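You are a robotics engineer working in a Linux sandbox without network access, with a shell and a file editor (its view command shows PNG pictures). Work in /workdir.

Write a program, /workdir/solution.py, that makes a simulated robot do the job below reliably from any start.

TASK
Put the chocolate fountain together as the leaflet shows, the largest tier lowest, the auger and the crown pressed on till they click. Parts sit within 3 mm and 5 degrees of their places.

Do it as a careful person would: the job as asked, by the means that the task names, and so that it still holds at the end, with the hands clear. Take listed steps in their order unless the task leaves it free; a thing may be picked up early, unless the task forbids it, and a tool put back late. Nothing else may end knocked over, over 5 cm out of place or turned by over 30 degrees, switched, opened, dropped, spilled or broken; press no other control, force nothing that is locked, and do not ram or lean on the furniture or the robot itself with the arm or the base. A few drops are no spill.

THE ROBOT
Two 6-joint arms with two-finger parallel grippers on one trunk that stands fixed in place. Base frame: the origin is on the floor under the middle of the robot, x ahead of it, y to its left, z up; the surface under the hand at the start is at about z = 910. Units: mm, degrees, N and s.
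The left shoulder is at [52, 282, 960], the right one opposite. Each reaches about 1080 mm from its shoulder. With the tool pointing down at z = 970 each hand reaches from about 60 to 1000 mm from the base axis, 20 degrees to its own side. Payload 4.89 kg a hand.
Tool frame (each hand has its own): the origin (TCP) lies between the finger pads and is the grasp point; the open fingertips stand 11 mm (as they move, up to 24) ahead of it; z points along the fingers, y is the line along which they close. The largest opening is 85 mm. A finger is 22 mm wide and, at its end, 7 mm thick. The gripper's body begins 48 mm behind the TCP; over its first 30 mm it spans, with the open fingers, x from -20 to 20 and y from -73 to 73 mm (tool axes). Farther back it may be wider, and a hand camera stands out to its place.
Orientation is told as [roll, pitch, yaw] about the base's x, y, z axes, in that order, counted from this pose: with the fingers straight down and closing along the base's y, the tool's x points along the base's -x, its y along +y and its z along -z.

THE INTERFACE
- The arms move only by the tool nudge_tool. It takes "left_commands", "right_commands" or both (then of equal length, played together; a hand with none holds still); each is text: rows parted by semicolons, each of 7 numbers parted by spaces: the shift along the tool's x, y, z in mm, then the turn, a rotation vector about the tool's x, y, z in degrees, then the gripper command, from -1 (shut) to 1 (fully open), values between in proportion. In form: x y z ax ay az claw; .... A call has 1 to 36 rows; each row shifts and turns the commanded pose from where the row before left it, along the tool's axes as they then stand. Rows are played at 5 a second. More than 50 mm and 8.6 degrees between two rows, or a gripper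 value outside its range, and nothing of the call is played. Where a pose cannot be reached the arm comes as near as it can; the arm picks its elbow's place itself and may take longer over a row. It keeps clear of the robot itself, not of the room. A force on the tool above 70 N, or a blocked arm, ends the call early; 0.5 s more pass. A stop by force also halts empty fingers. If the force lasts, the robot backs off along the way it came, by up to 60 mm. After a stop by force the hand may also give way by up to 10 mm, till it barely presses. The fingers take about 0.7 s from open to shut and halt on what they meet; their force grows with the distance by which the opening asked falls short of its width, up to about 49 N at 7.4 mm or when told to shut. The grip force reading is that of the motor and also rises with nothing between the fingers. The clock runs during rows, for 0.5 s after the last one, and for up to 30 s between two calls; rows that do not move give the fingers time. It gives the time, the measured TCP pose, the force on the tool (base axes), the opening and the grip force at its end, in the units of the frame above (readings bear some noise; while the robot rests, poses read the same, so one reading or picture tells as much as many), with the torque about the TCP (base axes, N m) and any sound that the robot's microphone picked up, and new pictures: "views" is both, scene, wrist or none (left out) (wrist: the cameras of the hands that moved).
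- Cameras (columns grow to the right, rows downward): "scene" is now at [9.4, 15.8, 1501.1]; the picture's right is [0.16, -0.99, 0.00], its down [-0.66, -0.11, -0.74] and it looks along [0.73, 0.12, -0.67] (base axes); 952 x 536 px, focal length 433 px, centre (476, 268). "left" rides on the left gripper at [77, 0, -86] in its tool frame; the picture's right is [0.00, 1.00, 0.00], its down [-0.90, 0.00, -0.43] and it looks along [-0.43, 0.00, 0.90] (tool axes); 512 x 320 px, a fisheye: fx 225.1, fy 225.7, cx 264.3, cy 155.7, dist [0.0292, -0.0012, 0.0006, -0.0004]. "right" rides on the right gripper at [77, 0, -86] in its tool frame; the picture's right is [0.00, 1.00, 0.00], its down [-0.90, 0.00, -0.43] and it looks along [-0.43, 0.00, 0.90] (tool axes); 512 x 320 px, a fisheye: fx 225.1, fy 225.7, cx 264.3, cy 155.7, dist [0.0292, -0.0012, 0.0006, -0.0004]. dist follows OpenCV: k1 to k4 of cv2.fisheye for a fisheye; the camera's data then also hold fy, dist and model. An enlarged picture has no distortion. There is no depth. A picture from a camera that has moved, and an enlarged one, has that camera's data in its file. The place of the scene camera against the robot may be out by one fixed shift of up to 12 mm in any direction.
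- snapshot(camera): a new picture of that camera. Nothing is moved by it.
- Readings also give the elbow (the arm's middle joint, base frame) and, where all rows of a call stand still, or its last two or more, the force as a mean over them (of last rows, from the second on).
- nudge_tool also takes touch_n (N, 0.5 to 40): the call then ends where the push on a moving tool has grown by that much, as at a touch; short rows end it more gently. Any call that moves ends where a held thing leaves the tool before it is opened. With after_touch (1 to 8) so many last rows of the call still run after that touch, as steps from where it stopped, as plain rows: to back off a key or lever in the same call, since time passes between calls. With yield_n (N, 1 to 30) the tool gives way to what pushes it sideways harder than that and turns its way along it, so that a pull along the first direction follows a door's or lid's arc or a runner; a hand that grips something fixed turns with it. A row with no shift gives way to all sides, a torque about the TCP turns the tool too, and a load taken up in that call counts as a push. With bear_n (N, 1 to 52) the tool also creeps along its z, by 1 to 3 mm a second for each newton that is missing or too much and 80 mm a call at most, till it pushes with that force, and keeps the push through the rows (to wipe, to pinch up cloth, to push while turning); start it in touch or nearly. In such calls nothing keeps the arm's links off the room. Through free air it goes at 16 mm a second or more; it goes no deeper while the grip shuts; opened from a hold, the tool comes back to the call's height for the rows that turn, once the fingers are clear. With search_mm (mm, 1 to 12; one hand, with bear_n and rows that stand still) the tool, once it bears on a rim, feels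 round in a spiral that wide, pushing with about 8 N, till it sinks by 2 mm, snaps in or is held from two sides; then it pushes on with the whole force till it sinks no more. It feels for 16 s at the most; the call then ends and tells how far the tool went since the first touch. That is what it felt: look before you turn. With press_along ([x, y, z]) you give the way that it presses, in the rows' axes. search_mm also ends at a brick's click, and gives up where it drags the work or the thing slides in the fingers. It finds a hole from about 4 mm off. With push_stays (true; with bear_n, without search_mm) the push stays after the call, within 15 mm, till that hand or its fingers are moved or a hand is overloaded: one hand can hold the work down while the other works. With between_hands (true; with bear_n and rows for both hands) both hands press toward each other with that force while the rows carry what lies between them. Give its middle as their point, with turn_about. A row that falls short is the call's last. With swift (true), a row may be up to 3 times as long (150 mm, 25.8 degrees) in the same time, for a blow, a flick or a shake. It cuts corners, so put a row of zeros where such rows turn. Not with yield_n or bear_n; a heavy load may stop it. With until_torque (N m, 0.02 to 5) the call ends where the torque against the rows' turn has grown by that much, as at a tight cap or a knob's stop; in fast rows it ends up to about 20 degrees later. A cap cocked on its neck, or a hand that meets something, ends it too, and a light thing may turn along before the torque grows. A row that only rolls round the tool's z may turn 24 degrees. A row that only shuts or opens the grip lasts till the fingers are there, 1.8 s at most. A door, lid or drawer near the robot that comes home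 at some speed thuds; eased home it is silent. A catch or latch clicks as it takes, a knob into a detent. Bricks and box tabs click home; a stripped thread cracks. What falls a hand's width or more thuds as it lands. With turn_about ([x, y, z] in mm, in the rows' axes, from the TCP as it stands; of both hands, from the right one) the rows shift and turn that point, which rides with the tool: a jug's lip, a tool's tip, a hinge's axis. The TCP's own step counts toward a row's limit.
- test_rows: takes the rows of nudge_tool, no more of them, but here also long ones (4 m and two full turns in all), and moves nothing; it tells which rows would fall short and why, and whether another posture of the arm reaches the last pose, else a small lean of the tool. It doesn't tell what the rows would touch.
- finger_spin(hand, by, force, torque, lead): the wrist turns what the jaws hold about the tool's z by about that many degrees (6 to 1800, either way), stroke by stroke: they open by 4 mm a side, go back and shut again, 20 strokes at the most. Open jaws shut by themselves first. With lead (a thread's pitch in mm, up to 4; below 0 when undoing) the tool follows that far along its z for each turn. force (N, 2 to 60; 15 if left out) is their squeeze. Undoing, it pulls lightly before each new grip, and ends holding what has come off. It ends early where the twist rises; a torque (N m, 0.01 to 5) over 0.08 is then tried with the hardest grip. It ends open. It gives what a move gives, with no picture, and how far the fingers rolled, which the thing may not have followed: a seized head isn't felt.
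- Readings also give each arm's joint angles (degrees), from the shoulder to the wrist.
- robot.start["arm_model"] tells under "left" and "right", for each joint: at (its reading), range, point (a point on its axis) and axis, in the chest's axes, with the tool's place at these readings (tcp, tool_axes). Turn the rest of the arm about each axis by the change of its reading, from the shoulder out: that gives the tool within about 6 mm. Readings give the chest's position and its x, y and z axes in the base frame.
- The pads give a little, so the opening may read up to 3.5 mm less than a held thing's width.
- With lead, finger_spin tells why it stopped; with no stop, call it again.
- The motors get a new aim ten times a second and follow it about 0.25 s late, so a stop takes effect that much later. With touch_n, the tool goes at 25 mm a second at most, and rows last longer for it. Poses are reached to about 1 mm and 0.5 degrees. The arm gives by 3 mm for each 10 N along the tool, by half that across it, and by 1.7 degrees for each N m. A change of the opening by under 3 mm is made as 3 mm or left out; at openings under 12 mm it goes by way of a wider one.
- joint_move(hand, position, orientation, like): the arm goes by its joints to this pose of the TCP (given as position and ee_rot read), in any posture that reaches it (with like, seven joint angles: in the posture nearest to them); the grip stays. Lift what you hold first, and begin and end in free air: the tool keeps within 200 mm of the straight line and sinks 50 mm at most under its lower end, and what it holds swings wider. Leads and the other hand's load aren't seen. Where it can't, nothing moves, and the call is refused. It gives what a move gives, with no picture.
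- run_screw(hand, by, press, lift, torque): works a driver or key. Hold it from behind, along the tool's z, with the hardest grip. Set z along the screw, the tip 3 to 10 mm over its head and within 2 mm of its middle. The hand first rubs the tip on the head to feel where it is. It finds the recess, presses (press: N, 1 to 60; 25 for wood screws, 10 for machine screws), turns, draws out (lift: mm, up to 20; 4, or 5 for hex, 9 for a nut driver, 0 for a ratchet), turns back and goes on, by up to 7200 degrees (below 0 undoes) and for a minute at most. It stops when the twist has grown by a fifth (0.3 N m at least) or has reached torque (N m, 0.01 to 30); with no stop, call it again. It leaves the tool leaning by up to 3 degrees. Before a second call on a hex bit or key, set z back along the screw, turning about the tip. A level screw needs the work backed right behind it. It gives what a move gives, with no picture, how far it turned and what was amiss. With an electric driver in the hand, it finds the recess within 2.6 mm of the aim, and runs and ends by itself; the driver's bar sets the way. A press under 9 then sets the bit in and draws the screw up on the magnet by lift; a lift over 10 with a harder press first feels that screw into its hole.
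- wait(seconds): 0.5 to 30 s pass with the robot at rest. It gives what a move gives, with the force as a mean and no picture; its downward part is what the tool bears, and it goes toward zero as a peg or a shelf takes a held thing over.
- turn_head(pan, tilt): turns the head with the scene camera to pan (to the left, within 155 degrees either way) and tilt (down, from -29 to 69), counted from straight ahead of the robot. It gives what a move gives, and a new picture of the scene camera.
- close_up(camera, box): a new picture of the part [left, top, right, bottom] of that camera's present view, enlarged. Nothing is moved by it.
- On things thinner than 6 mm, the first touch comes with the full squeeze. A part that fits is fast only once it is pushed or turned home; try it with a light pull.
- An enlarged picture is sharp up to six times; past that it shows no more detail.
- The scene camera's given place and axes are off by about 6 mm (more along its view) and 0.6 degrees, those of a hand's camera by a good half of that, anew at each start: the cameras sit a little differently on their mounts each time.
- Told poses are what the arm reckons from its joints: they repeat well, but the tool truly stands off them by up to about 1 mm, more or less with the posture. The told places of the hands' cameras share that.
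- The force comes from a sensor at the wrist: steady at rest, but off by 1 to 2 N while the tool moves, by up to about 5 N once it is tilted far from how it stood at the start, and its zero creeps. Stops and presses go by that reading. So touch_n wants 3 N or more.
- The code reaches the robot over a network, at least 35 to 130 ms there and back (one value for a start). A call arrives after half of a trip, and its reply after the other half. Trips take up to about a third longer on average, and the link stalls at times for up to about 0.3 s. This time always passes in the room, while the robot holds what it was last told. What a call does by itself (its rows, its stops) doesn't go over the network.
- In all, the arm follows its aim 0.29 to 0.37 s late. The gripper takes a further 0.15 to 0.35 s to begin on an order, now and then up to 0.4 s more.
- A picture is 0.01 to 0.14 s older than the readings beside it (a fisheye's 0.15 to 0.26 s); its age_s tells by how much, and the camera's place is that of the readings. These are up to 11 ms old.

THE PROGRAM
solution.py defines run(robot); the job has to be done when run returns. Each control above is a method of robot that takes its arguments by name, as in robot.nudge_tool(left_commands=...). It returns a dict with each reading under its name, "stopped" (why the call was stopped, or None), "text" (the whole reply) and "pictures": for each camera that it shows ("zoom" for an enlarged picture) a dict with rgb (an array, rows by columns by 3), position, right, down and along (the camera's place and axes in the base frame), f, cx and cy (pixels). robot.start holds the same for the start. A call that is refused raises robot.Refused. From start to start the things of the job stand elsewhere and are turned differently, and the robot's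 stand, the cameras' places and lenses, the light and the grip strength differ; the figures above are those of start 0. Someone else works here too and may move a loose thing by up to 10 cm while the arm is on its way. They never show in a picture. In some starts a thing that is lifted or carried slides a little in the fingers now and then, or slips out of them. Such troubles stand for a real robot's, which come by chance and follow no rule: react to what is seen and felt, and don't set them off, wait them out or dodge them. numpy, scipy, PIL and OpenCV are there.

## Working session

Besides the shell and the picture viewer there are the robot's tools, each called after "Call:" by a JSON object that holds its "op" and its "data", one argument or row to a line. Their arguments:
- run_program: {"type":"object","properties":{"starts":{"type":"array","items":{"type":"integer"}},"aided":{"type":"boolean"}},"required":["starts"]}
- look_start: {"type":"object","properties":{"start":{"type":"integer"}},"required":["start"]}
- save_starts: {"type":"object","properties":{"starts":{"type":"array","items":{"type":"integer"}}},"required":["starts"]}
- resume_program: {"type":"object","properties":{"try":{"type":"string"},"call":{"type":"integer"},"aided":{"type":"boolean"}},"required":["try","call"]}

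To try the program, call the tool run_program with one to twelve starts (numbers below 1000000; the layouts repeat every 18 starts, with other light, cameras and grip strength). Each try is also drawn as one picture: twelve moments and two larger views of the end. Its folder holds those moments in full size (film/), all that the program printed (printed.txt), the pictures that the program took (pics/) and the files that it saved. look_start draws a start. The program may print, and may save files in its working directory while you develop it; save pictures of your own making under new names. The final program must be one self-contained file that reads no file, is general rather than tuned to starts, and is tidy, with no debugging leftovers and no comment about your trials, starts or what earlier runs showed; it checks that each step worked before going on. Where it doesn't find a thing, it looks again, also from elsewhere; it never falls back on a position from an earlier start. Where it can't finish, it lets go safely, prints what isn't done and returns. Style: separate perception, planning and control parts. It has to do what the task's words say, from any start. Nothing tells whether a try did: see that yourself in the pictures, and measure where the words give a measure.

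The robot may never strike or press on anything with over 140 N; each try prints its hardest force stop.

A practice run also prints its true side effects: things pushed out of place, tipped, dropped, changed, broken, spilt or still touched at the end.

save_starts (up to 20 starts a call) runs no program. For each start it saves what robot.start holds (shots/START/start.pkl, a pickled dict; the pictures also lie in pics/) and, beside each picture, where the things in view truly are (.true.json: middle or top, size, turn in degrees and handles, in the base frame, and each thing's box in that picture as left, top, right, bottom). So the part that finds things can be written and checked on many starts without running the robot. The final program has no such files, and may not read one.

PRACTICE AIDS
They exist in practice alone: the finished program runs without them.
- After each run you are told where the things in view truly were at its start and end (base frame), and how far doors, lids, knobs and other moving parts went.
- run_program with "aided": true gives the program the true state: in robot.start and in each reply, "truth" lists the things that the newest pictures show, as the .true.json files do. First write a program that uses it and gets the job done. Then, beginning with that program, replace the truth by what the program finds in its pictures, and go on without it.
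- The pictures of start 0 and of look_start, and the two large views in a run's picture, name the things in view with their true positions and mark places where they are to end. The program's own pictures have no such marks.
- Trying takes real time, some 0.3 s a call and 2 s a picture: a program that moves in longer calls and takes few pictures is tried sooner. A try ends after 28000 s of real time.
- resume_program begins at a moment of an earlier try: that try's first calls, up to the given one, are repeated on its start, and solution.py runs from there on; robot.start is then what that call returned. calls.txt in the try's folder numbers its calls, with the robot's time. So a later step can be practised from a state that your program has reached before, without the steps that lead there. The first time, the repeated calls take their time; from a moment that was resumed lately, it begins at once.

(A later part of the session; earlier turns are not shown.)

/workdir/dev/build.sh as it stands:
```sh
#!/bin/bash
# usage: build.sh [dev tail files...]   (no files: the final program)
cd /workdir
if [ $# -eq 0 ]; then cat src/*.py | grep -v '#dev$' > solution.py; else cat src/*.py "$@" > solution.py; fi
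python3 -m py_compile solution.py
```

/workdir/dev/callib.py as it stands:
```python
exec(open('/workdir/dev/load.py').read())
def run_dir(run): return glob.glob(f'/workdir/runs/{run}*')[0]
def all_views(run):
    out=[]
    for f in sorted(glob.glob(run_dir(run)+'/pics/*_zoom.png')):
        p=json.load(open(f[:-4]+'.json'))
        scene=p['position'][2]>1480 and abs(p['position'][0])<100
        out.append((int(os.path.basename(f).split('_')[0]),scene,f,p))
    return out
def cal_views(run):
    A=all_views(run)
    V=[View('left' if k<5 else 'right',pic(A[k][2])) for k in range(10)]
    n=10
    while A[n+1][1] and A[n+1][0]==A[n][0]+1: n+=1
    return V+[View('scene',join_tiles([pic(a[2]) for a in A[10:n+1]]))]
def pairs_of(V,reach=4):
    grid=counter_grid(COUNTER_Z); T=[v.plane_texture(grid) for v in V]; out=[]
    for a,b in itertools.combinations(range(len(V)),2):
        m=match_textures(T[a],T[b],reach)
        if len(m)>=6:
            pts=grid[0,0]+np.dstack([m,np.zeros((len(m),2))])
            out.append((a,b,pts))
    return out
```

Call:
{"op": "run_program", "data": {
  "starts": [2016,2017,2019,2022,2023,2024,2027,2029,2031,2033,2018,2028]
}}

```text
start 2016: the program ran to its end; ended at 1380 s after 625 calls; force stops 0; side effects: none; picture: runs/029_start2016/film.png
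truly, at the start (base frame, mm): fountain motor base middle [603.0, -236.0, 960.0], turned -90.0 degrees; fountain bowl middle [546.0, -29.0, 941.0], turned -174.0 degrees; fountain tower middle [654.0, 155.0, 1009.0], turned -90.0 degrees; large tier middle [544.0, 163.0, 934.0], turned -90.0 degrees; medium tier middle [512.0, 347.0, 934.0], turned 61.0 degrees; small tier middle [523.0, 485.0, 932.0], turned 147.0 degrees; auger guide middle [703.0, 58.0, 922.0], turned 54.0 degrees; auger middle [654.0, 245.0, 1006.0], turned -90.0 degrees; fountain crown middle [656.0, 317.0, 938.0], turned -34.0 degrees; fountain parts board middle [584.0, 185.0, 922.0], turned -90.0 degrees; cream jug middle [810.0, 292.0, 960.0], turned 150.0 degrees; bean cup middle [777.0, 490.0, 948.0], turned -180.0 degrees
truly, at the end (base frame, mm): fountain motor base middle [603.0, -236.0, 960.0], turned -90.0 degrees; fountain bowl middle [607.0, -237.0, 1002.0], turned 156.0 degrees; fountain tower middle [654.0, 155.0, 1009.0], turned -90.0 degrees; large tier middle [544.0, 163.0, 934.0], turned -90.0 degrees; medium tier middle [512.0, 347.0, 934.0], turned 61.0 degrees; small tier middle [523.0, 485.0, 932.0], turned 147.0 degrees; auger guide middle [703.0, 59.0, 922.0], turned 53.0 degrees; auger middle [616.0, -38.0, 930.0], turned -120.0 degrees; fountain crown middle [656.0, 317.0, 938.0], turned -34.0 degrees; leaflet middle [593.0, -553.0, 1043.0], turned -91.0 degrees
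truly, parts that move: baking top drawer slides from 0 (shut) to 355 (open) mm: 0 at the start, 0 to 0 on the way, 0 at the end; kitchen scale tare button slides from 0 (shut) to 2 (open) mm: -0 at the start, -0 to -0 on the way, -0 at the end; mill crank turns from 0 (shut) to 360 (open) degrees: 0 at the start, 0 to 0 on the way, 0 at the end; mixing left drawer slides from 0 (shut) to 355 (open) mm: 0 at the start, 0 to 0 on the way, 0 at the end
auger, attempt 1: the auger slipped from the fingers
auger, attempt 2: the auger is not where it was
auger, attempt 3: the auger could not be turned upright
auger, attempt 4: the auger could not be turned upright
auger, attempt 5: the auger could not be turned upright
auger, attempt 6: the auger could not be turned upright
auger, attempt 7: the auger could not be turned upright
auger, attempt 8: the auger is not where it was
Not done: the auger could not be put on. Not in place: auger, tower, large tier, medium tier, small tier, guide, crown.

start 2017: the program ran to its end; ended at 694 s after 302 calls; force stops 0; side effects: none; picture: runs/029_start2017/film.png
truly, at the start (base frame, mm): fountain motor base middle [504.0, -374.0, 960.0], turned -93.0 degrees; fountain bowl middle [557.0, -176.0, 941.0], turned -63.0 degrees; fountain tower middle [758.0, -37.0, 949.0], turned -93.0 degrees; large tier middle [493.0, 16.0, 934.0], turned -91.0 degrees; medium tier middle [488.0, 156.0, 934.0], turned -91.0 degrees; small tier middle [484.0, 273.0, 934.0], turned -91.0 degrees; auger guide middle [608.0, 148.0, 928.0], turned 65.0 degrees; auger middle [605.0, 95.0, 1006.0], turned -91.0 degrees; fountain crown middle [583.0, 311.0, 938.0], turned 101.0 degrees; fountain parts board middle [533.0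, 37.0, 922.0], turned -91.0 degrees; orange half middle [720.0, -354.0, 940.0], turned 90.0 degrees
truly, at the end (base frame, mm): fountain motor base middle [504.0, -374.0, 960.0], turned -93.0 degrees; fountain bowl middle [507.0, -374.0, 1002.0], turned -78.0 degrees; fountain tower middle [507.0, -374.0, 1074.0], turned -165.0 degrees; large tier middle [508.0, -374.0, 1055.0], turned -78.0 degrees; medium tier middle [508.0, -374.0, 1091.0], turned -61.0 degrees; small tier middle [507.0, -374.0, 1125.0], turned -147.0 degrees; auger guide middle [508.0, -374.0, 1166.0], turned 5.0 degrees; auger middle [508.0, -375.0, 1085.0], turned -123.0 degrees; fountain crown middle [507.0, -374.0, 1171.0], turned 56.0 degrees; leaflet middle [529.0, -682.0, 1043.0], turned -88.0 degrees
truly, parts that move: kitchen scale tare button slides from 0 (shut) to 2 (open) mm: -0 at the start, -0 to -0 on the way, -0 at the end; baking top drawer slides from 0 (shut) to 355 (open) mm: 0 at the start, 0 to 0 on the way, 0 at the end; press arm turns from -62 (shut) to 0 (open) degrees: -61.8 at the start, -61.8 to -61.8 on the way, -61.8 at the end; mixing left drawer slides from 0 (shut) to 355 (open) mm: 0 at the start, 0 to 0 on the way, 0 at the end; baking second drawer slides from 0 (shut) to 355 (open) mm: 0 at the start, 0 to 0 on the way, 0 at the end; grounds drawer slides from 0 (shut) to 80 (open) mm: 0 at the start, 0 to 0 on the way, 0 at the end
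large tier, attempt 1: the large tier slipped from the fingers
The fountain is put together.

start 2019: the program ran to its end; ended at 718 s after 304 calls; force stops 0; side effects: none; picture: runs/029_start2019/film.png
truly, at the start (base frame, mm): fountain motor base middle [503.0, -277.0, 960.0], turned 2.0 degrees; fountain bowl middle [508.0, -99.0, 941.0], turned 176.0 degrees; fountain tower middle [742.0, 29.0, 949.0], turned 87.0 degrees; large tier middle [454.0, 94.0, 934.0], turned -15.0 degrees; medium tier middle [474.0, 239.0, 934.0], turned -90.0 degrees; small tier middle [418.0, 401.0, 931.0], turned 135.0 degrees; auger guide middle [625.0, 130.0, 928.0], turned 101.0 degrees; auger middle [592.0, 182.0, 1006.0], turned -90.0 degrees; fountain crown middle [576.0, 391.0, 938.0], turned 12.0 degrees; fountain parts board middle [522.0, 121.0, 922.0], turned -90.0 degrees; cream jug middle [760.0, 242.0, 960.0], turned 150.0 degrees; kitchen scale tare button middle [714.0, -35.0, 929.0], slid to -0.0 (shut 0.0, open 2.0); bean cup middle [727.0, 440.0, 948.0], turned -180.0 degrees; orange half middle [720.0, -254.0, 940.0], turned 90.0 degrees
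truly, at the end (base frame, mm): fountain motor base middle [503.0, -277.0, 960.0], turned 2.0 degrees; fountain bowl middle [504.0, -274.0, 1002.0], turned 164.0 degrees; fountain tower middle [504.0, -273.0, 1074.0], turned 165.0 degrees; large tier middle [504.0, -273.0, 1055.0], turned -9.0 degrees; medium tier middle [505.0, -274.0, 1091.0], turned -150.0 degrees; small tier middle [504.0, -273.0, 1125.0], turned 59.0 degrees; auger guide middle [504.0, -273.0, 1166.0], turned 69.0 degrees; auger middle [503.0, -273.0, 1085.0], turned -133.0 degrees; fountain crown middle [504.0, -273.0, 1171.0], turned -33.0 degrees; leaflet middle [533.0, -617.0, 1043.0], turned -87.0 degrees
truly, parts that move: kitchen scale tare button slides from 0 (shut) to 2 (open) mm: -0 at the start, -0 to -0 on the way, -0 at the end; baking top drawer slides from 0 (shut) to 355 (open) mm: 0 at the start, 0 to 0 on the way, 0 at the end; mill crank turns from 0 (shut) to 360 (open) degrees: 0 at the start, 0 to 0 on the way, 0 at the end; mixing left drawer slides from 0 (shut) to 355 (open) mm: 0 at the start, 0 to 0 on the way, 0 at the end; baking second drawer slides from 0 (shut) to 355 (open) mm: 0 at the start, 0 to 0 on the way, 0 at the end
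The fountain is put together.

start 2022: the program ran to its end; ended at 656 s after 302 calls; force stops 0; side effects: none; picture: runs/029_start2022/film.png
truly, at the start (base frame, mm): fountain motor base middle [500.0, -421.0, 960.0], turned -93.0 degrees; fountain bowl middle [484.0, -210.0, 941.0], turned -90.0 degrees; fountain tower middle [587.0, -55.0, 1009.0], turned -13.0 degrees; large tier middle [444.0, -37.0, 934.0], turned -90.0 degrees; medium tier middle [404.0, 100.0, 934.0], turned -113.0 degrees; small tier middle [392.0, 260.0, 932.0], turned 150.0 degrees; auger guide middle [511.0, 290.0, 919.0], turned -118.0 degrees; auger middle [554.0, 45.0, 1006.0], turned -90.0 degrees; fountain crown middle [588.0, 129.0, 938.0], turned 179.0 degrees; kitchen scale tare button middle [664.0, -185.0, 929.0], slid to -0.0 (shut 0.0, open 2.0); orange half middle [670.0, -404.0, 940.0], turned 90.0 degrees; fountain parts board middle [484.0, -15.0, 922.0], turned -90.0 degrees; dessert spoon middle [739.0, -272.0, 914.0], turned 178.0 degrees; kitchen scale middle [750.0, -130.0, 919.0], turned -90.0 degrees; orange half middle [682.0, -487.0, 940.0], turned 90.0 degrees; serving board middle [680.0, -487.0, 916.0], turned 90.0 degrees
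truly, at the end (base frame, mm): fountain motor base middle [500.0, -421.0, 960.0], turned -93.0 degrees; fountain bowl middle [504.0, -422.0, 1002.0], turned -108.0 degrees; fountain tower middle [504.0, -422.0, 1074.0], turned -44.0 degrees; large tier middle [504.0, -422.0, 1055.0], turned -104.0 degrees; medium tier middle [504.0, -422.0, 1091.0], turned -114.0 degrees; small tier middle [504.0, -422.0, 1125.0], turned 78.0 degrees; auger guide middle [504.0, -422.0, 1166.0], turned 152.0 degrees; auger middle [504.0, -421.0, 1085.0], turned -121.0 degrees; fountain crown middle [504.0, -422.0, 1171.0], turned 164.0 degrees; leaflet middle [481.0, -731.0, 1043.0], turned -88.0 degrees; orange half middle [670.0, -404.0, 940.0], turned 90.0 degrees; orange half middle [682.0, -487.0, 940.0], turned 90.0 degrees; orange half middle [670.0, -570.0, 940.0], turned 90.0 degrees
truly, parts that move: kitchen scale tare button slides from 0 (shut) to 2 (open) mm: -0 at the start, -0 to -0 on the way, -0 at the end; mill crank turns from 0 (shut) to 360 (open) degrees: 0 at the start, 0 to 0 on the way, 0 at the end; grounds drawer slides from 0 (shut) to 80 (open) mm: 0 at the start, 0 to 0 on the way, 0 at the end; press arm turns from -62 (shut) to 0 (open) degrees: -61.8 at the start, -61.8 to -61.8 on the way, -61.8 at the end; mixing left drawer slides from 0 (shut) to 355 (open) mm: 0 at the start, 0 to 0 on the way, 0 at the end; baking top drawer slides from 0 (shut) to 355 (open) mm: 0 at the start, 0 to 0 on the way, 0 at the end; baking second drawer slides from 0 (shut) to 355 (open) mm: 0 at the start, 0 to 0 on the way, 0 at the end
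The fountain is put together.

start 2023: the program ran to its end; ended at 676 s after 302 calls; force stops 0; side effects: none; picture: runs/029_start2023/film.png
truly, at the start (base frame, mm): fountain motor base middle [610.0, -358.0, 960.0], turned -80.0 degrees; fountain bowl middle [517.0, -152.0, 941.0], turned 19.0 degrees; fountain tower middle [800.0, 75.0, 931.0], turned 82.0 degrees; large tier middle [530.0, 22.0, 934.0], turned -90.0 degrees; medium tier middle [521.0, 162.0, 934.0], turned -90.0 degrees; small tier middle [513.0, 339.0, 933.0], turned 0.0 degrees; auger guide middle [673.0, 198.0, 928.0], turned 51.0 degrees; auger middle [640.0, 105.0, 1006.0], turned -90.0 degrees; fountain crown middle [648.0, 298.0, 938.0], turned 60.0 degrees; fountain parts board middle [570.0, 45.0, 922.0], turned -90.0 degrees; bean cup middle [777.0, 340.0, 948.0], turned -180.0 degrees; cream jug middle [810.0, 142.0, 960.0], turned 150.0 degrees
truly, at the end (base frame, mm): fountain motor base middle [610.0, -358.0, 960.0], turned -80.0 degrees; fountain bowl middle [614.0, -357.0, 1002.0], turned 10.0 degrees; fountain tower middle [613.0, -358.0, 1074.0], turned 129.0 degrees; large tier middle [613.0, -358.0, 1055.0], turned -120.0 degrees; medium tier middle [613.0, -358.0, 1091.0], turned -135.0 degrees; small tier middle [614.0, -357.0, 1125.0], turned -61.0 degrees; auger guide middle [614.0, -357.0, 1166.0], turned 21.0 degrees; auger middle [614.0, -357.0, 1085.0], turned -120.0 degrees; fountain crown middle [614.0, -358.0, 1171.0], turned 16.0 degrees; leaflet middle [586.0, -675.0, 1043.0], turned -88.0 degrees
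truly, parts that move: mill crank turns from 0 (shut) to 360 (open) degrees: 0 at the start, 0 to 0 on the way, 0 at the end; kitchen scale tare button slides from 0 (shut) to 2 (open) mm: -0 at the start, -0 to -0 on the way, -0 at the end; mixing left drawer slides from 0 (shut) to 355 (open) mm: 0 at the start, 0 to 0 on the way, 0 at the end; baking top drawer slides from 0 (shut) to 355 (open) mm: 0 at the start, 0 to 0 on the way, 0 at the end; baking second drawer slides from 0 (shut) to 355 (open) mm: 0 at the start, 0 to 0 on the way, 0 at the end; grounds drawer slides from 0 (shut) to 80 (open) mm: 0 at the start, 0 to 0 on the way, 0 at the end
The fountain is put together.

start 2024: the program ran to its end; ended at 448 s after 234 calls; force stops 0; side effects: none; picture: runs/029_start2024/film.png
truly, at the start (base frame, mm): fountain motor base middle [524.0, -434.0, 960.0], turned -5.0 degrees; fountain bowl middle [568.0, -232.0, 941.0], turned -92.0 degrees; fountain tower middle [796.0, -115.0, 949.0], turned 93.0 degrees; large tier middle [535.0, -57.0, 934.0], turned -92.0 degrees; medium tier middle [502.0, 77.0, 934.0], turned 85.0 degrees; small tier middle [535.0, 219.0, 934.0], turned -119.0 degrees; auger guide middle [616.0, 102.0, 928.0], turned 16.0 degrees; auger middle [647.0, 21.0, 1006.0], turned -92.0 degrees; fountain crown middle [671.0, 217.0, 938.0], turned 179.0 degrees; fountain parts board middle [575.0, -37.0, 922.0], turned -92.0 degrees
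truly, at the end (base frame, mm): fountain motor base middle [524.0, -434.0, 960.0], turned -5.0 degrees; fountain bowl middle [525.0, -430.0, 1002.0], turned -86.0 degrees; fountain tower middle [570.0, -201.0, 940.0], turned 149.0 degrees; large tier middle [535.0, -57.0, 934.0], turned -92.0 degrees; medium tier middle [502.0, 77.0, 934.0], turned 85.0 degrees; small tier middle [535.0, 219.0, 934.0], turned -119.0 degrees; auger guide middle [616.0, 102.0, 928.0], turned 16.0 degrees; auger middle [524.0, -430.0, 1085.0], turned -125.0 degrees; fountain crown middle [671.0, 217.0, 938.0], turned 179.0 degrees
truly, parts that move: kitchen scale tare button slides from 0 (shut) to 2 (open) mm: -0 at the start, -0 to -0 on the way, -0 at the end; mixing left drawer slides from 0 (shut) to 355 (open) mm: 0 at the start, 0 to 0 on the way, 0 at the end; baking top drawer slides from 0 (shut) to 355 (open) mm: 0 at the start, 0 to 0 on the way, 0 at the end
tower, attempt 1: the tower is not where it was
tower, attempt 2: the tower is not where it was
tower, attempt 3: the tower is not where it was
tower, attempt 4: the tower is not where it was
tower, attempt 5: the tower is not where it was
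tower, attempt 6: the tower is not where it was
tower, attempt 7: the tower is not where it was
tower, attempt 8: the tower is not where it was
Not done: the tower could not be put on. Not in place: tower, large tier, medium tier, small tier, guide, crown.

start 2027: the program ran to its end; ended at 730 s after 335 calls; force stops 1, the hardest at 101 N; side effects: none; picture: runs/029_start2027/film.png
truly, at the start (base frame, mm): fountain motor base middle [573.0, -378.0, 960.0], turned -90.0 degrees; fountain bowl middle [560.0, -194.0, 941.0], turned 87.0 degrees; fountain tower middle [684.0, -67.0, 1009.0], turned -103.0 degrees; large tier middle [544.0, 13.0, 934.0], turned -90.0 degrees; medium tier middle [557.0, 150.0, 934.0], turned 106.0 degrees; small tier middle [495.0, 336.0, 931.0], turned 20.0 degrees; auger guide middle [702.0, 13.0, 923.0], turned 84.0 degrees; auger middle [654.0, 95.0, 1006.0], turned -90.0 degrees; fountain crown middle [632.0, 303.0, 938.0], turned 83.0 degrees; orange half middle [770.0, -354.0, 940.0], turned 90.0 degrees; fountain parts board middle [584.0, 35.0, 922.0], turned -90.0 degrees; orange half middle [782.0, -437.0, 940.0], turned 90.0 degrees; serving board middle [780.0, -437.0, 916.0], turned 90.0 degrees; kitchen scale tare button middle [764.0, -135.0, 929.0], slid to -0.0 (shut 0.0, open 2.0); orange half middle [770.0, -520.0, 940.0], turned 90.0 degrees; cream jug middle [810.0, 142.0, 960.0], turned 150.0 degrees
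truly, at the end (base frame, mm): fountain motor base middle [573.0, -378.0, 960.0], turned -90.0 degrees; fountain bowl middle [578.0, -379.0, 1002.0], turned 73.0 degrees; fountain tower middle [578.0, -378.0, 1074.0], turned -104.0 degrees; large tier middle [578.0, -378.0, 1055.0], turned -146.0 degrees; medium tier middle [578.0, -378.0, 1091.0], turned 57.0 degrees; small tier middle [578.0, -378.0, 1125.0], turned -62.0 degrees; auger guide middle [578.0, -378.0, 1166.0], turned -17.0 degrees; auger middle [578.0, -378.0, 1085.0], turned -120.0 degrees; fountain crown middle [578.0, -378.0, 1171.0], turned 44.0 degrees; leaflet middle [581.0, -718.0, 1043.0], turned -91.0 degrees
truly, parts that move: kitchen scale tare button slides from 0 (shut) to 2 (open) mm: -0 at the start, -0 to -0 on the way, -0 at the end; mixing left drawer slides from 0 (shut) to 355 (open) mm: 0 at the start, 0 to 0 on the way, 0 at the end; mill crank turns from 0 (shut) to 360 (open) degrees: 0 at the start, 0 to 0 on the way, 0 at the end; baking top drawer slides from 0 (shut) to 355 (open) mm: 0 at the start, 0 to 0 on the way, 0 at the end; baking second drawer slides from 0 (shut) to 355 (open) mm: 0 at the start, 0 to 0 on the way, 0 at the end; grounds drawer slides from 0 (shut) to 80 (open) mm: 0 at the start, 0 to 0 on the way, 0 at the end
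large tier, attempt 1: the large tier slipped from the fingers
medium tier, attempt 1: the medium tier slipped from the fingers
The fountain is put together.

start 2029: the program ran to its end; ended at 694 s after 300 calls; force stops 0; side effects: none; picture: runs/029_start2029/film.png
truly, at the start (base frame, mm): fountain motor base middle [662.0, -342.0, 960.0], turned -85.0 degrees; fountain bowl middle [573.0, -131.0, 941.0], turned -172.0 degrees; fountain tower middle [859.0, -25.0, 950.0], turned 88.0 degrees; large tier middle [586.0, 39.0, 934.0], turned -92.0 degrees; medium tier middle [581.0, 215.0, 934.0], turned -90.0 degrees; small tier middle [565.0, 337.0, 934.0], turned 10.0 degrees; auger guide middle [678.0, 157.0, 928.0], turned 86.0 degrees; auger middle [699.0, 116.0, 1006.0], turned -92.0 degrees; fountain crown middle [724.0, 339.0, 938.0], turned 90.0 degrees; fountain parts board middle [626.0, 59.0, 922.0], turned -92.0 degrees
truly, at the end (base frame, mm): fountain motor base middle [662.0, -342.0, 960.0], turned -85.0 degrees; fountain bowl middle [666.0, -343.0, 1002.0], turned 173.0 degrees; fountain tower middle [666.0, -343.0, 1074.0], turned 15.0 degrees; large tier middle [667.0, -343.0, 1055.0], turned -122.0 degrees; medium tier middle [667.0, -343.0, 1091.0], turned -130.0 degrees; small tier middle [666.0, -343.0, 1125.0], turned -37.0 degrees; auger guide middle [666.0, -343.0, 1166.0], turned -17.0 degrees; auger middle [666.0, -342.0, 1085.0], turned -135.0 degrees; fountain crown middle [666.0, -343.0, 1171.0], turned 45.0 degrees; leaflet middle [634.0, -673.0, 1043.0], turned -92.0 degrees
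truly, parts that move: mill crank turns from 0 (shut) to 360 (open) degrees: 0 at the start, 0 to 0 on the way, 0 at the end; kitchen scale tare button slides from 0 (shut) to 2 (open) mm: -0 at the start, -0 to -0 on the way, -0 at the end; mixing left drawer slides from 0 (shut) to 355 (open) mm: 0 at the start, 0 to 0 on the way, 0 at the end; baking top drawer slides from 0 (shut) to 355 (open) mm: 0 at the start, 0 to 0 on the way, 0 at the end; baking second drawer slides from 0 (shut) to 355 (open) mm: 0 at the start, 0 to 0 on the way, 0 at the end; grounds drawer slides from 0 (shut) to 80 (open) mm: 0 at the start, 0 to 0 on the way, 0 at the end
bowl, attempt 1: the bowl is not where it was
The fountain is put together.

start 2031: the program ran to its end; ended at 701 s after 302 calls; force stops 0; side effects: none; picture: runs/029_start2031/film.png
truly, at the start (base frame, mm): fountain motor base middle [501.0, -349.0, 960.0], turned 11.0 degrees; fountain bowl middle [521.0, -148.0, 941.0], turned -89.0 degrees; fountain tower middle [588.0, 54.0, 1009.0], turned 108.0 degrees; large tier middle [479.0, 24.0, 934.0], turned -89.0 degrees; medium tier middle [469.0, 164.0, 934.0], turned -89.0 degrees; small tier middle [469.0, 328.0, 934.0], turned 139.0 degrees; auger guide middle [642.0, 221.0, 924.0], turned -88.0 degrees; auger middle [588.0, 108.0, 1006.0], turned -89.0 degrees; fountain crown middle [597.0, 325.0, 938.0], turned 135.0 degrees; bean cup middle [727.0, 340.0, 948.0], turned -180.0 degrees; fountain parts board middle [519.0, 47.0, 922.0], turned -89.0 degrees; cream jug middle [760.0, 142.0, 960.0], turned 150.0 degrees; kitchen scale tare button middle [714.0, -135.0, 929.0], slid to -0.0 (shut 0.0, open 2.0); mill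 crank middle [966.0, 330.0, 1120.0], turned to 0.0 degrees (shut 0.0, open 360.0); orange half middle [720.0, -354.0, 940.0], turned 90.0 degrees; kitchen scale middle [800.0, -80.0, 919.0], turned -90.0 degrees
truly, at the end (base frame, mm): fountain motor base middle [501.0, -349.0, 960.0], turned 11.0 degrees; fountain bowl middle [500.0, -345.0, 1002.0], turned -99.0 degrees; fountain tower middle [501.0, -345.0, 1074.0], turned 79.0 degrees; large tier middle [501.0, -345.0, 1055.0], turned -78.0 degrees; medium tier middle [501.0, -345.0, 1091.0], turned -59.0 degrees; small tier middle [501.0, -345.0, 1125.0], turned 78.0 degrees; auger guide middle [501.0, -345.0, 1166.0], turned -105.0 degrees; auger middle [501.0, -345.0, 1085.0], turned 177.0 degrees; fountain crown middle [501.0, -345.0, 1171.0], turned 91.0 degrees; leaflet middle [542.0, -692.0, 1043.0], turned -88.0 degrees
truly, parts that move: kitchen scale tare button slides from 0 (shut) to 2 (open) mm: -0 at the start, -0 to -0 on the way, -0 at the end; mill crank turns from 0 (shut) to 360 (open) degrees: 0 at the start, 0 to 0 on the way, 0 at the end; baking top drawer slides from 0 (shut) to 355 (open) mm: 0 at the start, 0 to 0 on the way, 0 at the end; press arm turns from -62 (shut) to 0 (open) degrees: -61.8 at the start, -61.8 to -61.8 on the way, -61.8 at the end; mixing left drawer slides from 0 (shut) to 355 (open) mm: 0 at the start, 0 to 0 on the way, 0 at the end; baking second drawer slides from 0 (shut) to 355 (open) mm: 0 at the start, 0 to 0 on the way, 0 at the end; grounds drawer slides from 0 (shut) to 80 (open) mm: 0 at the start, 0 to 0 on the way, 0 at the end
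The fountain is put together.

start 2033: the program ran to its end; ended at 633 s after 273 calls; force stops 0; side effects: none; picture: runs/029_start2033/film.png
truly, at the start (base frame, mm): fountain motor base middle [673.0, -281.0, 960.0], turned -85.0 degrees; fountain bowl middle [701.0, -66.0, 941.0], turned 46.0 degrees; fountain tower middle [762.0, 138.0, 1009.0], turned -16.0 degrees; large tier middle [625.0, 130.0, 934.0], turned -5.0 degrees; medium tier middle [623.0, 258.0, 934.0], turned -89.0 degrees; small tier middle [627.0, 394.0, 934.0], turned 93.0 degrees; auger guide middle [719.0, 310.0, 928.0], turned -57.0 degrees; auger middle [742.0, 201.0, 1006.0], turned -89.0 degrees; fountain crown middle [726.0, 445.0, 934.0], turned 17.0 degrees
truly, at the end (base frame, mm): fountain motor base middle [673.0, -281.0, 960.0], turned -85.0 degrees; fountain bowl middle [678.0, -281.0, 1002.0], turned 32.0 degrees; fountain tower middle [678.0, -281.0, 1074.0], turned -46.0 degrees; large tier middle [678.0, -281.0, 1055.0], turned -38.0 degrees; medium tier middle [678.0, -281.0, 1091.0], turned -149.0 degrees; small tier middle [677.0, -281.0, 1125.0], turned 51.0 degrees; auger guide middle [677.0, -281.0, 1166.0], turned -103.0 degrees; auger middle [677.0, -281.0, 1085.0], turned -88.0 degrees; fountain crown middle [678.0, -281.0, 1171.0], turned -124.0 degrees; leaflet middle [682.0, -637.0, 1043.0], turned -89.0 degrees
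truly, parts that move: kitchen scale tare button slides from 0 (shut) to 2 (open) mm: -0 at the start, -0 to -0 on the way, -0 at the end; mixing left drawer slides from 0 (shut) to 355 (open) mm: 0 at the start, 0 to 0 on the way, 0 at the end; baking top drawer slides from 0 (shut) to 355 (open) mm: 0 at the start, 0 to 0 on the way, 0 at the end; mill crank turns from 0 (shut) to 360 (open) degrees: 0 at the start, 0 to 0 on the way, 0 at the end; baking second drawer slides from 0 (shut) to 355 (open) mm: 0 at the start, 0 to 0 on the way, 0 at the end; grounds drawer slides from 0 (shut) to 80 (open) mm: 0 at the start, 0 to 0 on the way, 0 at the end
The fountain is put together.

start 2018: the program ran to its end; ended at 643 s after 286 calls; force stops 0; side effects: none; picture: runs/029_start2018/film.png
truly, at the start (base frame, mm): fountain motor base middle [644.0, -227.0, 960.0], turned -93.0 degrees; fountain bowl middle [688.0, -36.0, 941.0], turned -90.0 degrees; fountain tower middle [757.0, 130.0, 1009.0], turned -90.0 degrees; large tier middle [647.0, 137.0, 934.0], turned -90.0 degrees; medium tier middle [638.0, 277.0, 934.0], turned -90.0 degrees; small tier middle [585.0, 440.0, 931.0], turned 145.0 degrees; auger guide middle [759.0, 270.0, 928.0], turned -169.0 degrees; auger middle [757.0, 220.0, 1006.0], turned -90.0 degrees; fountain crown middle [719.0, 413.0, 938.0], turned 61.0 degrees; fountain parts board middle [687.0, 159.0, 922.0], turned -90.0 degrees
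truly, at the end (base frame, mm): fountain motor base middle [644.0, -227.0, 960.0], turned -93.0 degrees; fountain bowl middle [648.0, -227.0, 1002.0], turned -104.0 degrees; fountain tower middle [648.0, -227.0, 1074.0], turned -120.0 degrees; large tier middle [647.0, -226.0, 1055.0], turned -126.0 degrees; medium tier middle [648.0, -226.0, 1091.0], turned -134.0 degrees; small tier middle [648.0, -226.0, 1125.0], turned 76.0 degrees; auger guide middle [648.0, -227.0, 1166.0], turned 131.0 degrees; auger middle [648.0, -227.0, 1085.0], turned -89.0 degrees; fountain crown middle [648.0, -227.0, 1171.0], turned 1.0 degrees; leaflet middle [684.0, -554.0, 1043.0], turned -92.0 degrees
truly, parts that move: kitchen scale tare button slides from 0 (shut) to 2 (open) mm: -0 at the start, -0 to -0 on the way, -0 at the end; mixing left drawer slides from 0 (shut) to 355 (open) mm: 0 at the start, 0 to 0 on the way, 0 at the end; baking top drawer slides from 0 (shut) to 355 (open) mm: 0 at the start, 0 to 0 on the way, 0 at the end; mill crank turns from 0 (shut) to 360 (open) degrees: 0 at the start, 0 to 0 on the way, 0 at the end; baking second drawer slides from 0 (shut) to 355 (open) mm: 0 at the start, 0 to 0 on the way, 0 at the end
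The fountain is put together.

start 2028: the program ran to its end; ended at 675 s after 315 calls; force stops 0; side effects: none; picture: runs/029_start2028/film.png
truly, at the start (base frame, mm): fountain motor base middle [603.0, -416.0, 960.0], turned 166.0 degrees; fountain bowl middle [624.0, -218.0, 941.0], turned 98.0 degrees; fountain tower middle [659.0, -87.0, 1009.0], turned 72.0 degrees; large tier middle [516.0, -40.0, 934.0], turned 93.0 degrees; medium tier middle [536.0, 103.0, 934.0], turned -90.0 degrees; small tier middle [498.0, 266.0, 932.0], turned 135.0 degrees; auger guide middle [637.0, 112.0, 928.0], turned -68.0 degrees; auger middle [654.0, 45.0, 1006.0], turned -90.0 degrees; fountain crown middle [659.0, 224.0, 938.0], turned 115.0 degrees; fountain parts board middle [584.0, -15.0, 922.0], turned -90.0 degrees; bean cup middle [777.0, 290.0, 948.0], turned -180.0 degrees; cream jug middle [810.0, 92.0, 960.0], turned 150.0 degrees
truly, at the end (base frame, mm): fountain motor base middle [603.0, -416.0, 960.0], turned 166.0 degrees; fountain bowl middle [601.0, -420.0, 1002.0], turned 99.0 degrees; fountain tower middle [601.0, -420.0, 1074.0], turned 57.0 degrees; large tier middle [601.0, -420.0, 1055.0], turned 96.0 degrees; medium tier middle [601.0, -420.0, 1091.0], turned -120.0 degrees; small tier middle [601.0, -420.0, 1125.0], turned 34.0 degrees; auger guide middle [602.0, -420.0, 1166.0], turned -132.0 degrees; auger middle [602.0, -420.0, 1085.0], turned -110.0 degrees; fountain crown middle [601.0, -420.0, 1171.0], turned 79.0 degrees
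truly, parts that move: mill crank turns from 0 (shut) to 360 (open) degrees: 0 at the start, 0 to 0 on the way, 0 at the end; kitchen scale tare button slides from 0 (shut) to 2 (open) mm: -0 at the start, -0 to -0 on the way, -0 at the end; mixing left drawer slides from 0 (shut) to 355 (open) mm: 0 at the start, 0 to 0 on the way, 0 at the end; baking top drawer slides from 0 (shut) to 355 (open) mm: 0 at the start, 0 to 0 on the way, 0 at the end; baking second drawer slides from 0 (shut) to 355 (open) mm: 0 at the start, 0 to 0 on the way, 0 at the end; grounds drawer slides from 0 (shut) to 80 (open) mm: 0 at the start, 0 to 0 on the way, 0 at the end
small tier, attempt 1: the small tier slipped from the fingers
guide, attempt 1: the grip on the guide is not as planned
The fountain is put together.
```

View /workdir/runs/029_start2016/film.png

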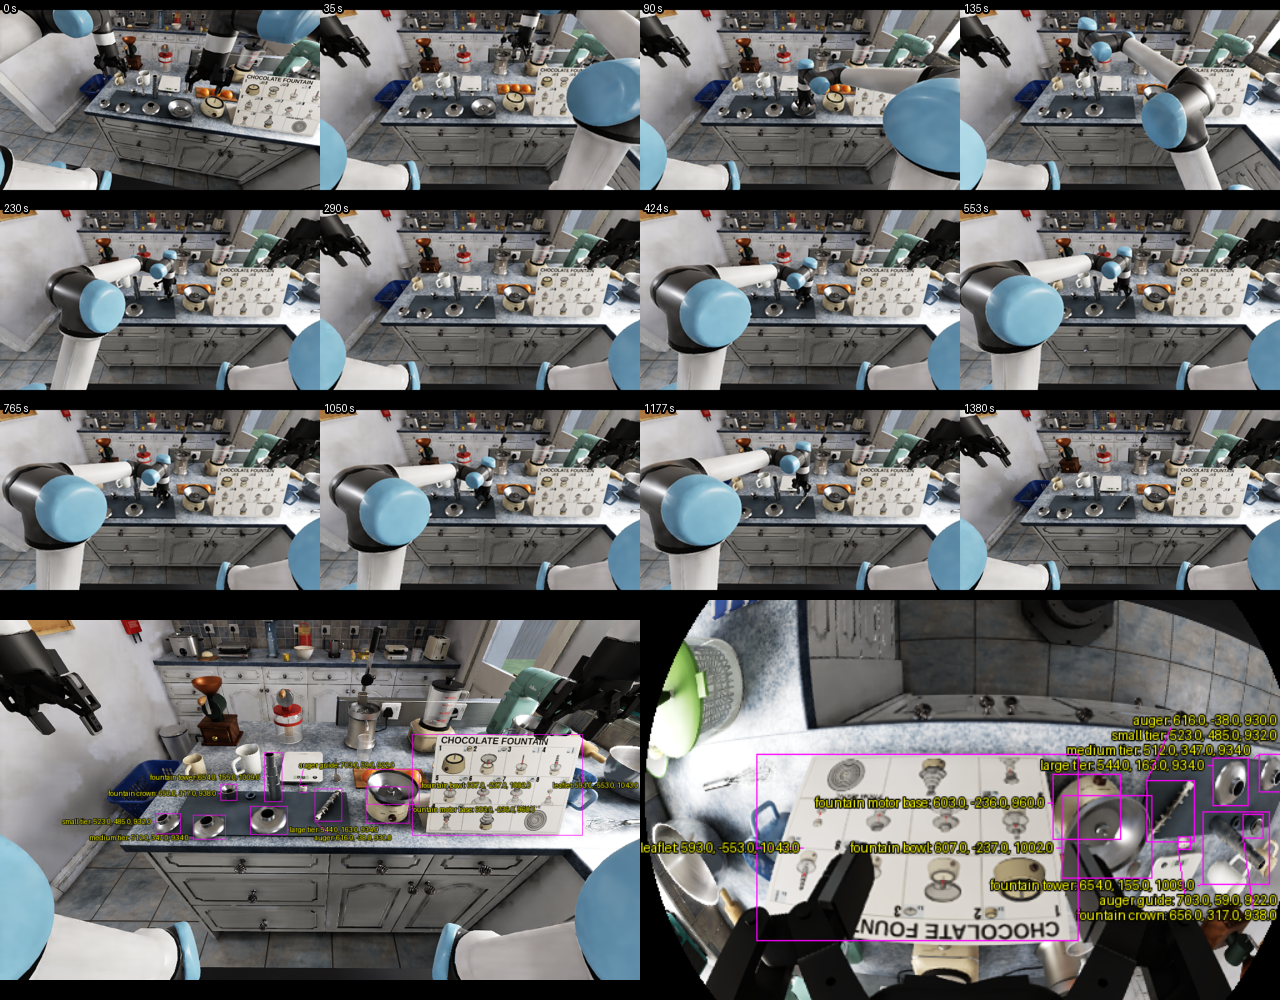

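```bash
cd /workdir && ls runs/029_start2016 && ls runs/029_start2016/pics | wc -l && head -c 1500 runs/029_start2016/calls.txt; ls dev; cat dev/dbg.py; cat dev/state.py dev/tail_x.py
```

```text
calls.txt
film
film.png
pics
printed.txt
solution.py
344
1 1.2 s turn_head
2 3.4 s nudge_tool
3 6.5 s nudge_tool
4 9.6 s nudge_tool
5 9.8 s close_up
6 13.3 s nudge_tool
7 13.4 s close_up
8 17.0 s nudge_tool
9 17.1 s close_up
10 20.6 s nudge_tool
11 20.8 s close_up
12 24.9 s nudge_tool
13 25.0 s close_up
14 27.8 s nudge_tool
15 30.9 s nudge_tool
16 31.0 s close_up
17 34.6 s nudge_tool
18 34.7 s close_up
19 38.2 s nudge_tool
20 38.4 s close_up
21 41.9 s nudge_tool
22 42.0 s close_up
23 45.0 s nudge_tool
24 45.1 s close_up
25 47.8 s nudge_tool
26 48.0 s close_up
27 48.1 s close_up
28 48.2 s close_up
29 48.4 s close_up
30 48.5 s close_up
31 48.6 s close_up
32 83.6 s nudge_tool
33 83.7 s close_up
34 83.8 s close_up
35 86.4 s nudge_tool
36 88.1 s nudge_tool
37 90.5 s nudge_tool
38 92.2 s nudge_tool
39 93.9 s nudge_tool
40 95.9 s nudge_tool
41 101.1 s nudge_tool
42 106.0 s nudge_tool
43 106.1 s close_up
44 106.2 s close_up
45 106.3 s close_up
46 110.4 s nudge_tool
47 114.5 s nudge_tool
48 116.8 s nudge_tool
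49 118.3 s nudge_tool
50 120.9 s nudge_tool
51 121.0 s close_up
52 121.2 s close_up
53 121.3 s close_up
54 127.3 s nudge_tool
55 129.0 s nudge_tool
56 134.6 s nudge_tool
57 134.7 s close_up
58 134.8 s close_up
59 137.5 s nudge_tool
60 139.2 s nudge_tool
61 141.6 s nudge_tool
62 143.5 s nudge_tool
63 145.3 s nudge_tool
64 147.2 s nudge_tool
65 154.4 s nudge_tool
66 156.3 s nudge_tool
67 158.8 s nudge_tool
68 161.0 s nudge_tool
69 164.8 s nudge_tool
70 164.9 s close_up
71 165.0 s close_up
72 165.2 s close_up
73 165.3 s close_up
74 165.4 brief.sh
build.sh
bundle.py
cal007_raw.pkl
cal007_zoom.pkl
callib.py
dbg.py
explib.py
g1.py
g2.py
g3.py
g4.py
g5.py
g6.py
g7.py
g8.py
hull0.py
hull1.py
hull2.py
jug0.py
jug1.py
load.py
recal.py
recal2.py
shownote.py
state.py
t1.py
t10.py
t11.py
t12.py
t13.py
t14.py
t15.py
t16.py
t17.py
t18.py
t19.py
t2.py
t20.py
t21.py
t22.py
t23.py
t24.py
t3.py
t4.py
t5.py
t6.out
t6.py
t7.py
t8.py
t9.py
tail_a.py
tail_data.py
tail_state.py
tail_survey.py
tail_x.py
tight.py
tight2.py
ves1.py

import pickle,time
from PIL import Image
np.set_printoptions(precision=2,suppress=True,linewidth=200)
NAMES={'fountain motor base':'base','fountain bowl':'bowl','fountain tower':'tower','large tier':'large tier','medium tier':'medium tier','small tier':'small tier','auger guide':'guide','auger':'auger','fountain crown':'crown'}
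SHAPES={s.name:s for s in (BASE,BOWL,AUGER,TOWER,LARGE_TIER,MEDIUM_TIER,SMALL_TIER,GUIDE,CROWN)}
_N=[0];_JOB=[None]
def say(*a):
    j=_JOB[0]
    with open('log.txt','a') as f: _print(f"[{j[0].count}]" if j else '',*[f'{x:.2f}' if isinstance(x,float) else x for x in a],file=f)
import builtins
_print=builtins.print
def print(*a):
    _print(*a);say(*a)
def _dump(v): return dict(camera=v.camera,rgb=v.rgb,R=v.pose.R,p=v.pose.p,f=v.f,c=v.centre)
def note(tag,part,guess,fit,views):
    _N[0]+=1
    say(f'#{_N[0]}',tag,part.name,fit.pose.p,'d',fit.pose.p-guess.p,'tilt',fit.pose.tilt,'m',fit.match,np.array(fit.by_view))
    j=_JOB[0]
    pickle.dump(dict(tag=tag,part=part.name,guess=(guess.R,guess.p),fit=(fit.pose.R,fit.pose.p),views=[_dump(v) for v in views],
        hands=[(a.width,a.pose.R,a.pose.p) for a in j[1].values()],parts={s.name:(p.R,p.p) for s,p in j[2].parts.items()}),open(f'note{_N[0]:03d}.pkl','wb'))
_call=Link.call
def _counted(self,name,**k):
    self.count+=1
    r=_call(self,name,**k)
    if r.get('heard'): say('HEARD',r['heard'])
    if r.get('stopped') and 'changed by as much' not in r['stopped']: say('STOPPED',r['stopped'][:150])
    return r
Link.call=_counted;Link.count=0
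def truth_of(reply): return {NAMES.get(t['name'],t['name']):t for t in reply['truth']}
def resumed(robot,run,k,seated):
    """state of an earlier run at its note k"""
    robot.start['pictures']={c:robot.snapshot(camera=c)['pictures'][c] for c in ('scene','left','right')}
    link=Link(robot);arms={s:Arm(link,s) for s in SIDE_SIGN};eyes=Eyes(link,arms)
    S=STATE
    eyes.mounts={c:Pose(np.array(R),np.array(p)) for c,(R,p) in S['mounts'].items()}
    world=World(Pose(*map(np.array,S['board'])),Pose(*map(np.array,S['scale'])),{},{SHAPES[n]:Pose(*map(np.array,p)) for n,p in S['parts'].items()})
    world.seated=[BASE]+[s.part for s in STEPS[:seated]]
    for a in arms.values(): a.claw=2*min(a.width,85)/85-1
    _JOB[0]=(link,arms,world)
    return Job(link,arms,eyes,world)
# usage: state.py run note -> dev/tail_state.py
exec(open('/workdir/dev/callib.py').read())
run,k=sys.argv[1],int(sys.argv[2])
V=cal_views(run);m=calibrate(V);b=Search([V[-1]]).board();sc=Search([V[-1]]).scale(b)
N=pickle.load(open(run_dir(run)+f'/note{k:03d}.pkl','rb'))
L=lambda R,p:(R.tolist(),p.tolist())
open('/workdir/dev/tail_state.py','w').write('STATE='+repr(dict(mounts={c:L(p.R,p.p) for c,p in m.items()},board=L(b.R,b.p),scale=L(sc.R,sc.p),parts={n:L(*p) for n,p in N['parts'].items()}))+'\n')
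def run(robot):
    job=resumed(robot,0,0,6);w=job.world
    job.lookout.shifts_at_fountain.update(scene=np.array([-4.6,2.4,.8]),left=np.array([.4,5.6,.1]),right=np.array([-3.2,2.2,1.1]))
    w.parts[GUIDE]=w.on_axis(247)
    for step in STEPS[6:]: job.complete(step)
    job.handler.clear_hands(step)
```

```bash
cd /workdir && cp solution.py /tmp/final_v3.py && dev/build.sh dev/dbg.py && cat dev/shownote.py dev/callib.py dev/load.py | head -120
```

```text
exec(open('/workdir/dev/load.py').read())
def load_note(run,k):
    N=pickle.load(open(glob.glob(f'/workdir/runs/{run}*/note{k:03d}.pkl')[0],'rb'))
    N['views']=[undump(v) for v in N['views']];N['fit']=Pose(*N['fit']);N['guess']=Pose(*N['guess']);N['part']=SHAPES[N['part']]
    N['parts']={SHAPES[n]:Pose(*p) for n,p in N['parts'].items()};N['hands']=[(Hand(w),Pose(R,p)) for w,R,p in N['hands']]
    return N
if __name__=='__main__':
    ims=[];plain='-p' in sys.argv;full='-f' in sys.argv
    for k in [int(a) for a in sys.argv[2:] if a[0]!='-']:
        N=load_note(sys.argv[1],k)
        for v in N['views']:
            if plain:
                h=v.rgb.shape[0];x=(v.rgb.shape[1]-h)//2;ims.append(cv2.resize(v.rgb[:,x:x+h],(420,420),interpolation=cv2.INTER_AREA))
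            elif full:
                im=overlay(v,[(N['part'],N['fit'])],crop=False);h=v.rgb.shape[0];x=(v.rgb.shape[1]-h)//2;ims.append(cv2.resize(im[:,x:x+h],(420,420),interpolation=cv2.INTER_AREA))
            else: ims.append(overlay(v,[(N['part'],N['fit'])],S=2,size=420))
    grid(ims,3)
exec(open('/workdir/dev/load.py').read())
def run_dir(run): return glob.glob(f'/workdir/runs/{run}*')[0]
def all_views(run):
    out=[]
    for f in sorted(glob.glob(run_dir(run)+'/pics/*_zoom.png')):
        p=json.load(open(f[:-4]+'.json'))
        scene=p['position'][2]>1480 and abs(p['position'][0])<100
        out.append((int(os.path.basename(f).split('_')[0]),scene,f,p))
    return out
def cal_views(run):
    A=all_views(run)
    V=[View('left' if k<5 else 'right',pic(A[k][2])) for k in range(10)]
    n=10
    while A[n+1][1] and A[n+1][0]==A[n][0]+1: n+=1
    return V+[View('scene',join_tiles([pic(a[2]) for a in A[10:n+1]]))]
def pairs_of(V,reach=4):
    grid=counter_grid(COUNTER_Z); T=[v.plane_texture(grid) for v in V]; out=[]
    for a,b in itertools.combinations(range(len(V)),2):
        m=match_textures(T[a],T[b],reach)
        if len(m)>=6:
            pts=grid[0,0]+np.dstack([m,np.zeros((len(m),2))])
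            out.append((a,b,pts))
    return out
import glob,json,os,sys,time,pickle
import numpy as np
from PIL import Image
np.set_printoptions(precision=2,suppress=True,linewidth=200)
SRC=''.join(open(f).read() for f in sorted(glob.glob('/workdir/src/*.py')))
open('/tmp/_lib.py','w').write(SRC)
say=lambda *a:None;note=say
exec(compile(SRC,'/tmp/_lib.py','exec'),globals())
def pic(fn):
    d=json.load(open(fn[:-4]+'.json')); d['rgb']=np.array(Image.open(fn).convert('RGB')); return d
def undump(d,mounts=None):
    v=View(d['camera'],dict(rgb=d['rgb'],right=d['R'][:,0],down=d['R'][:,1],along=d['R'][:,2],position=d['p'],f=d['f'][0],cx=d['c'][0]+.5,cy=d['c'][1]+.5))
    if mounts: v.pose=v.told@Pose(*mounts[d['camera']])
    return v
SHAPES={s.name:s for s in (BASE,BOWL,AUGER,TOWER,LARGE_TIER,MEDIUM_TIER,SMALL_TIER,GUIDE,CROWN)}
def overlay(v,items,S=1,crop=True,size=None):
    im=cv2.resize((255*(v.rgb/255.)**0.8).astype(np.uint8),None,fx=S,fy=S,interpolation=cv2.INTER_CUBIC);allp=[]
    for shape,pose in items:
        P,T=shape.outline(pose,v.pose.p,2.0);u=(v.project(P)+.5)*S-.5;allp.append(u)
        for x,y in u: cv2.circle(im,(int(x*16),int(y*16)),10,(255,0,0),-1,cv2.LINE_AA,4)
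    if crop:
        u=np.vstack(allp);c=(u.min(0)+u.max(0))/2;h=(u.max(0)-u.min(0)).max()/2*1.15
        size=size or 400
        M=np.array([[size/2/h,0,size/2-c[0]*size/2/h],[0,size/2/h,size/2-c[1]*size/2/h]])
        im=cv2.warpAffine(im,M,(size,size),flags=cv2.INTER_AREA)
    return im
def grid(ims,cols,out='/workdir/pics/a.png'):
    H=max(i.shape[0] for i in ims);W=max(i.shape[1] for i in ims);M=np.zeros((H*((len(ims)+cols-1)//cols),W*cols,3),np.uint8)
    for k,i in enumerate(ims): M[k//cols*H:k//cols*H+i.shape[0],k%cols*W:k%cols*W+i.shape[1]]=i
    Image.fromarray(M).save(out)
NAMES={'fountain motor base':'base','fountain bowl':'bowl','fountain tower':'tower','large tier':'large tier','medium tier':'medium tier','small tier':'small tier','auger guide':'guide','auger':'auger','fountain crown':'crown'}
def truth_of(i):
    f=glob.glob(f'/workdir/shots/{i%18}/**/*scene*.true.json',recursive=True)[0]
    T=json.load(open(f)); T=T if isinstance(T,list) else T['things']
    return {NAMES.get(t['name'],t['name']):t for t in T}
AXES={(1,'tower'):(90,-3),(3,'tower'):(90,0),(8,'tower'):(90,0),(13,'tower'):(90,0),(7,'tower'):(90,-22),(0,'guide'):(26,0),(11,'guide'):(58,-40),(15,'guide'):(90,2),(17,'crown'):(20,90)}
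def true_world(i):
    T=truth_of(i);b=T['fountain parts board'];parts={}
    for n,s in SHAPES.items():
        t=T[n];tilt,h=AXES.get((i%18,n),(t['tilt'],90));ax=turn([0,0,h])@turn([0,tilt,0])@UP
        parts[s]=Pose.along(np.array(t['centre'])-ax*s.height/2,ax)
    return World(Pose(turn([0,0,b['yaw']+90]),np.array([*b['centre'][:2],BOARD_Z])),Pose(np.eye(3),np.array([b['centre'][0]+280,b['centre'][1]-120,SCALE_Z])),{},parts)
def survey(s):
    D=pickle.load(open(f'/workdir/runs/010_start{s}/data.pkl','rb'))
    return D['truth'],[undump(v,D['mounts']) for v in D['cal']]
SURVEYS=(18,19,20,21,23,24,25,26,29,31,33,35)
```

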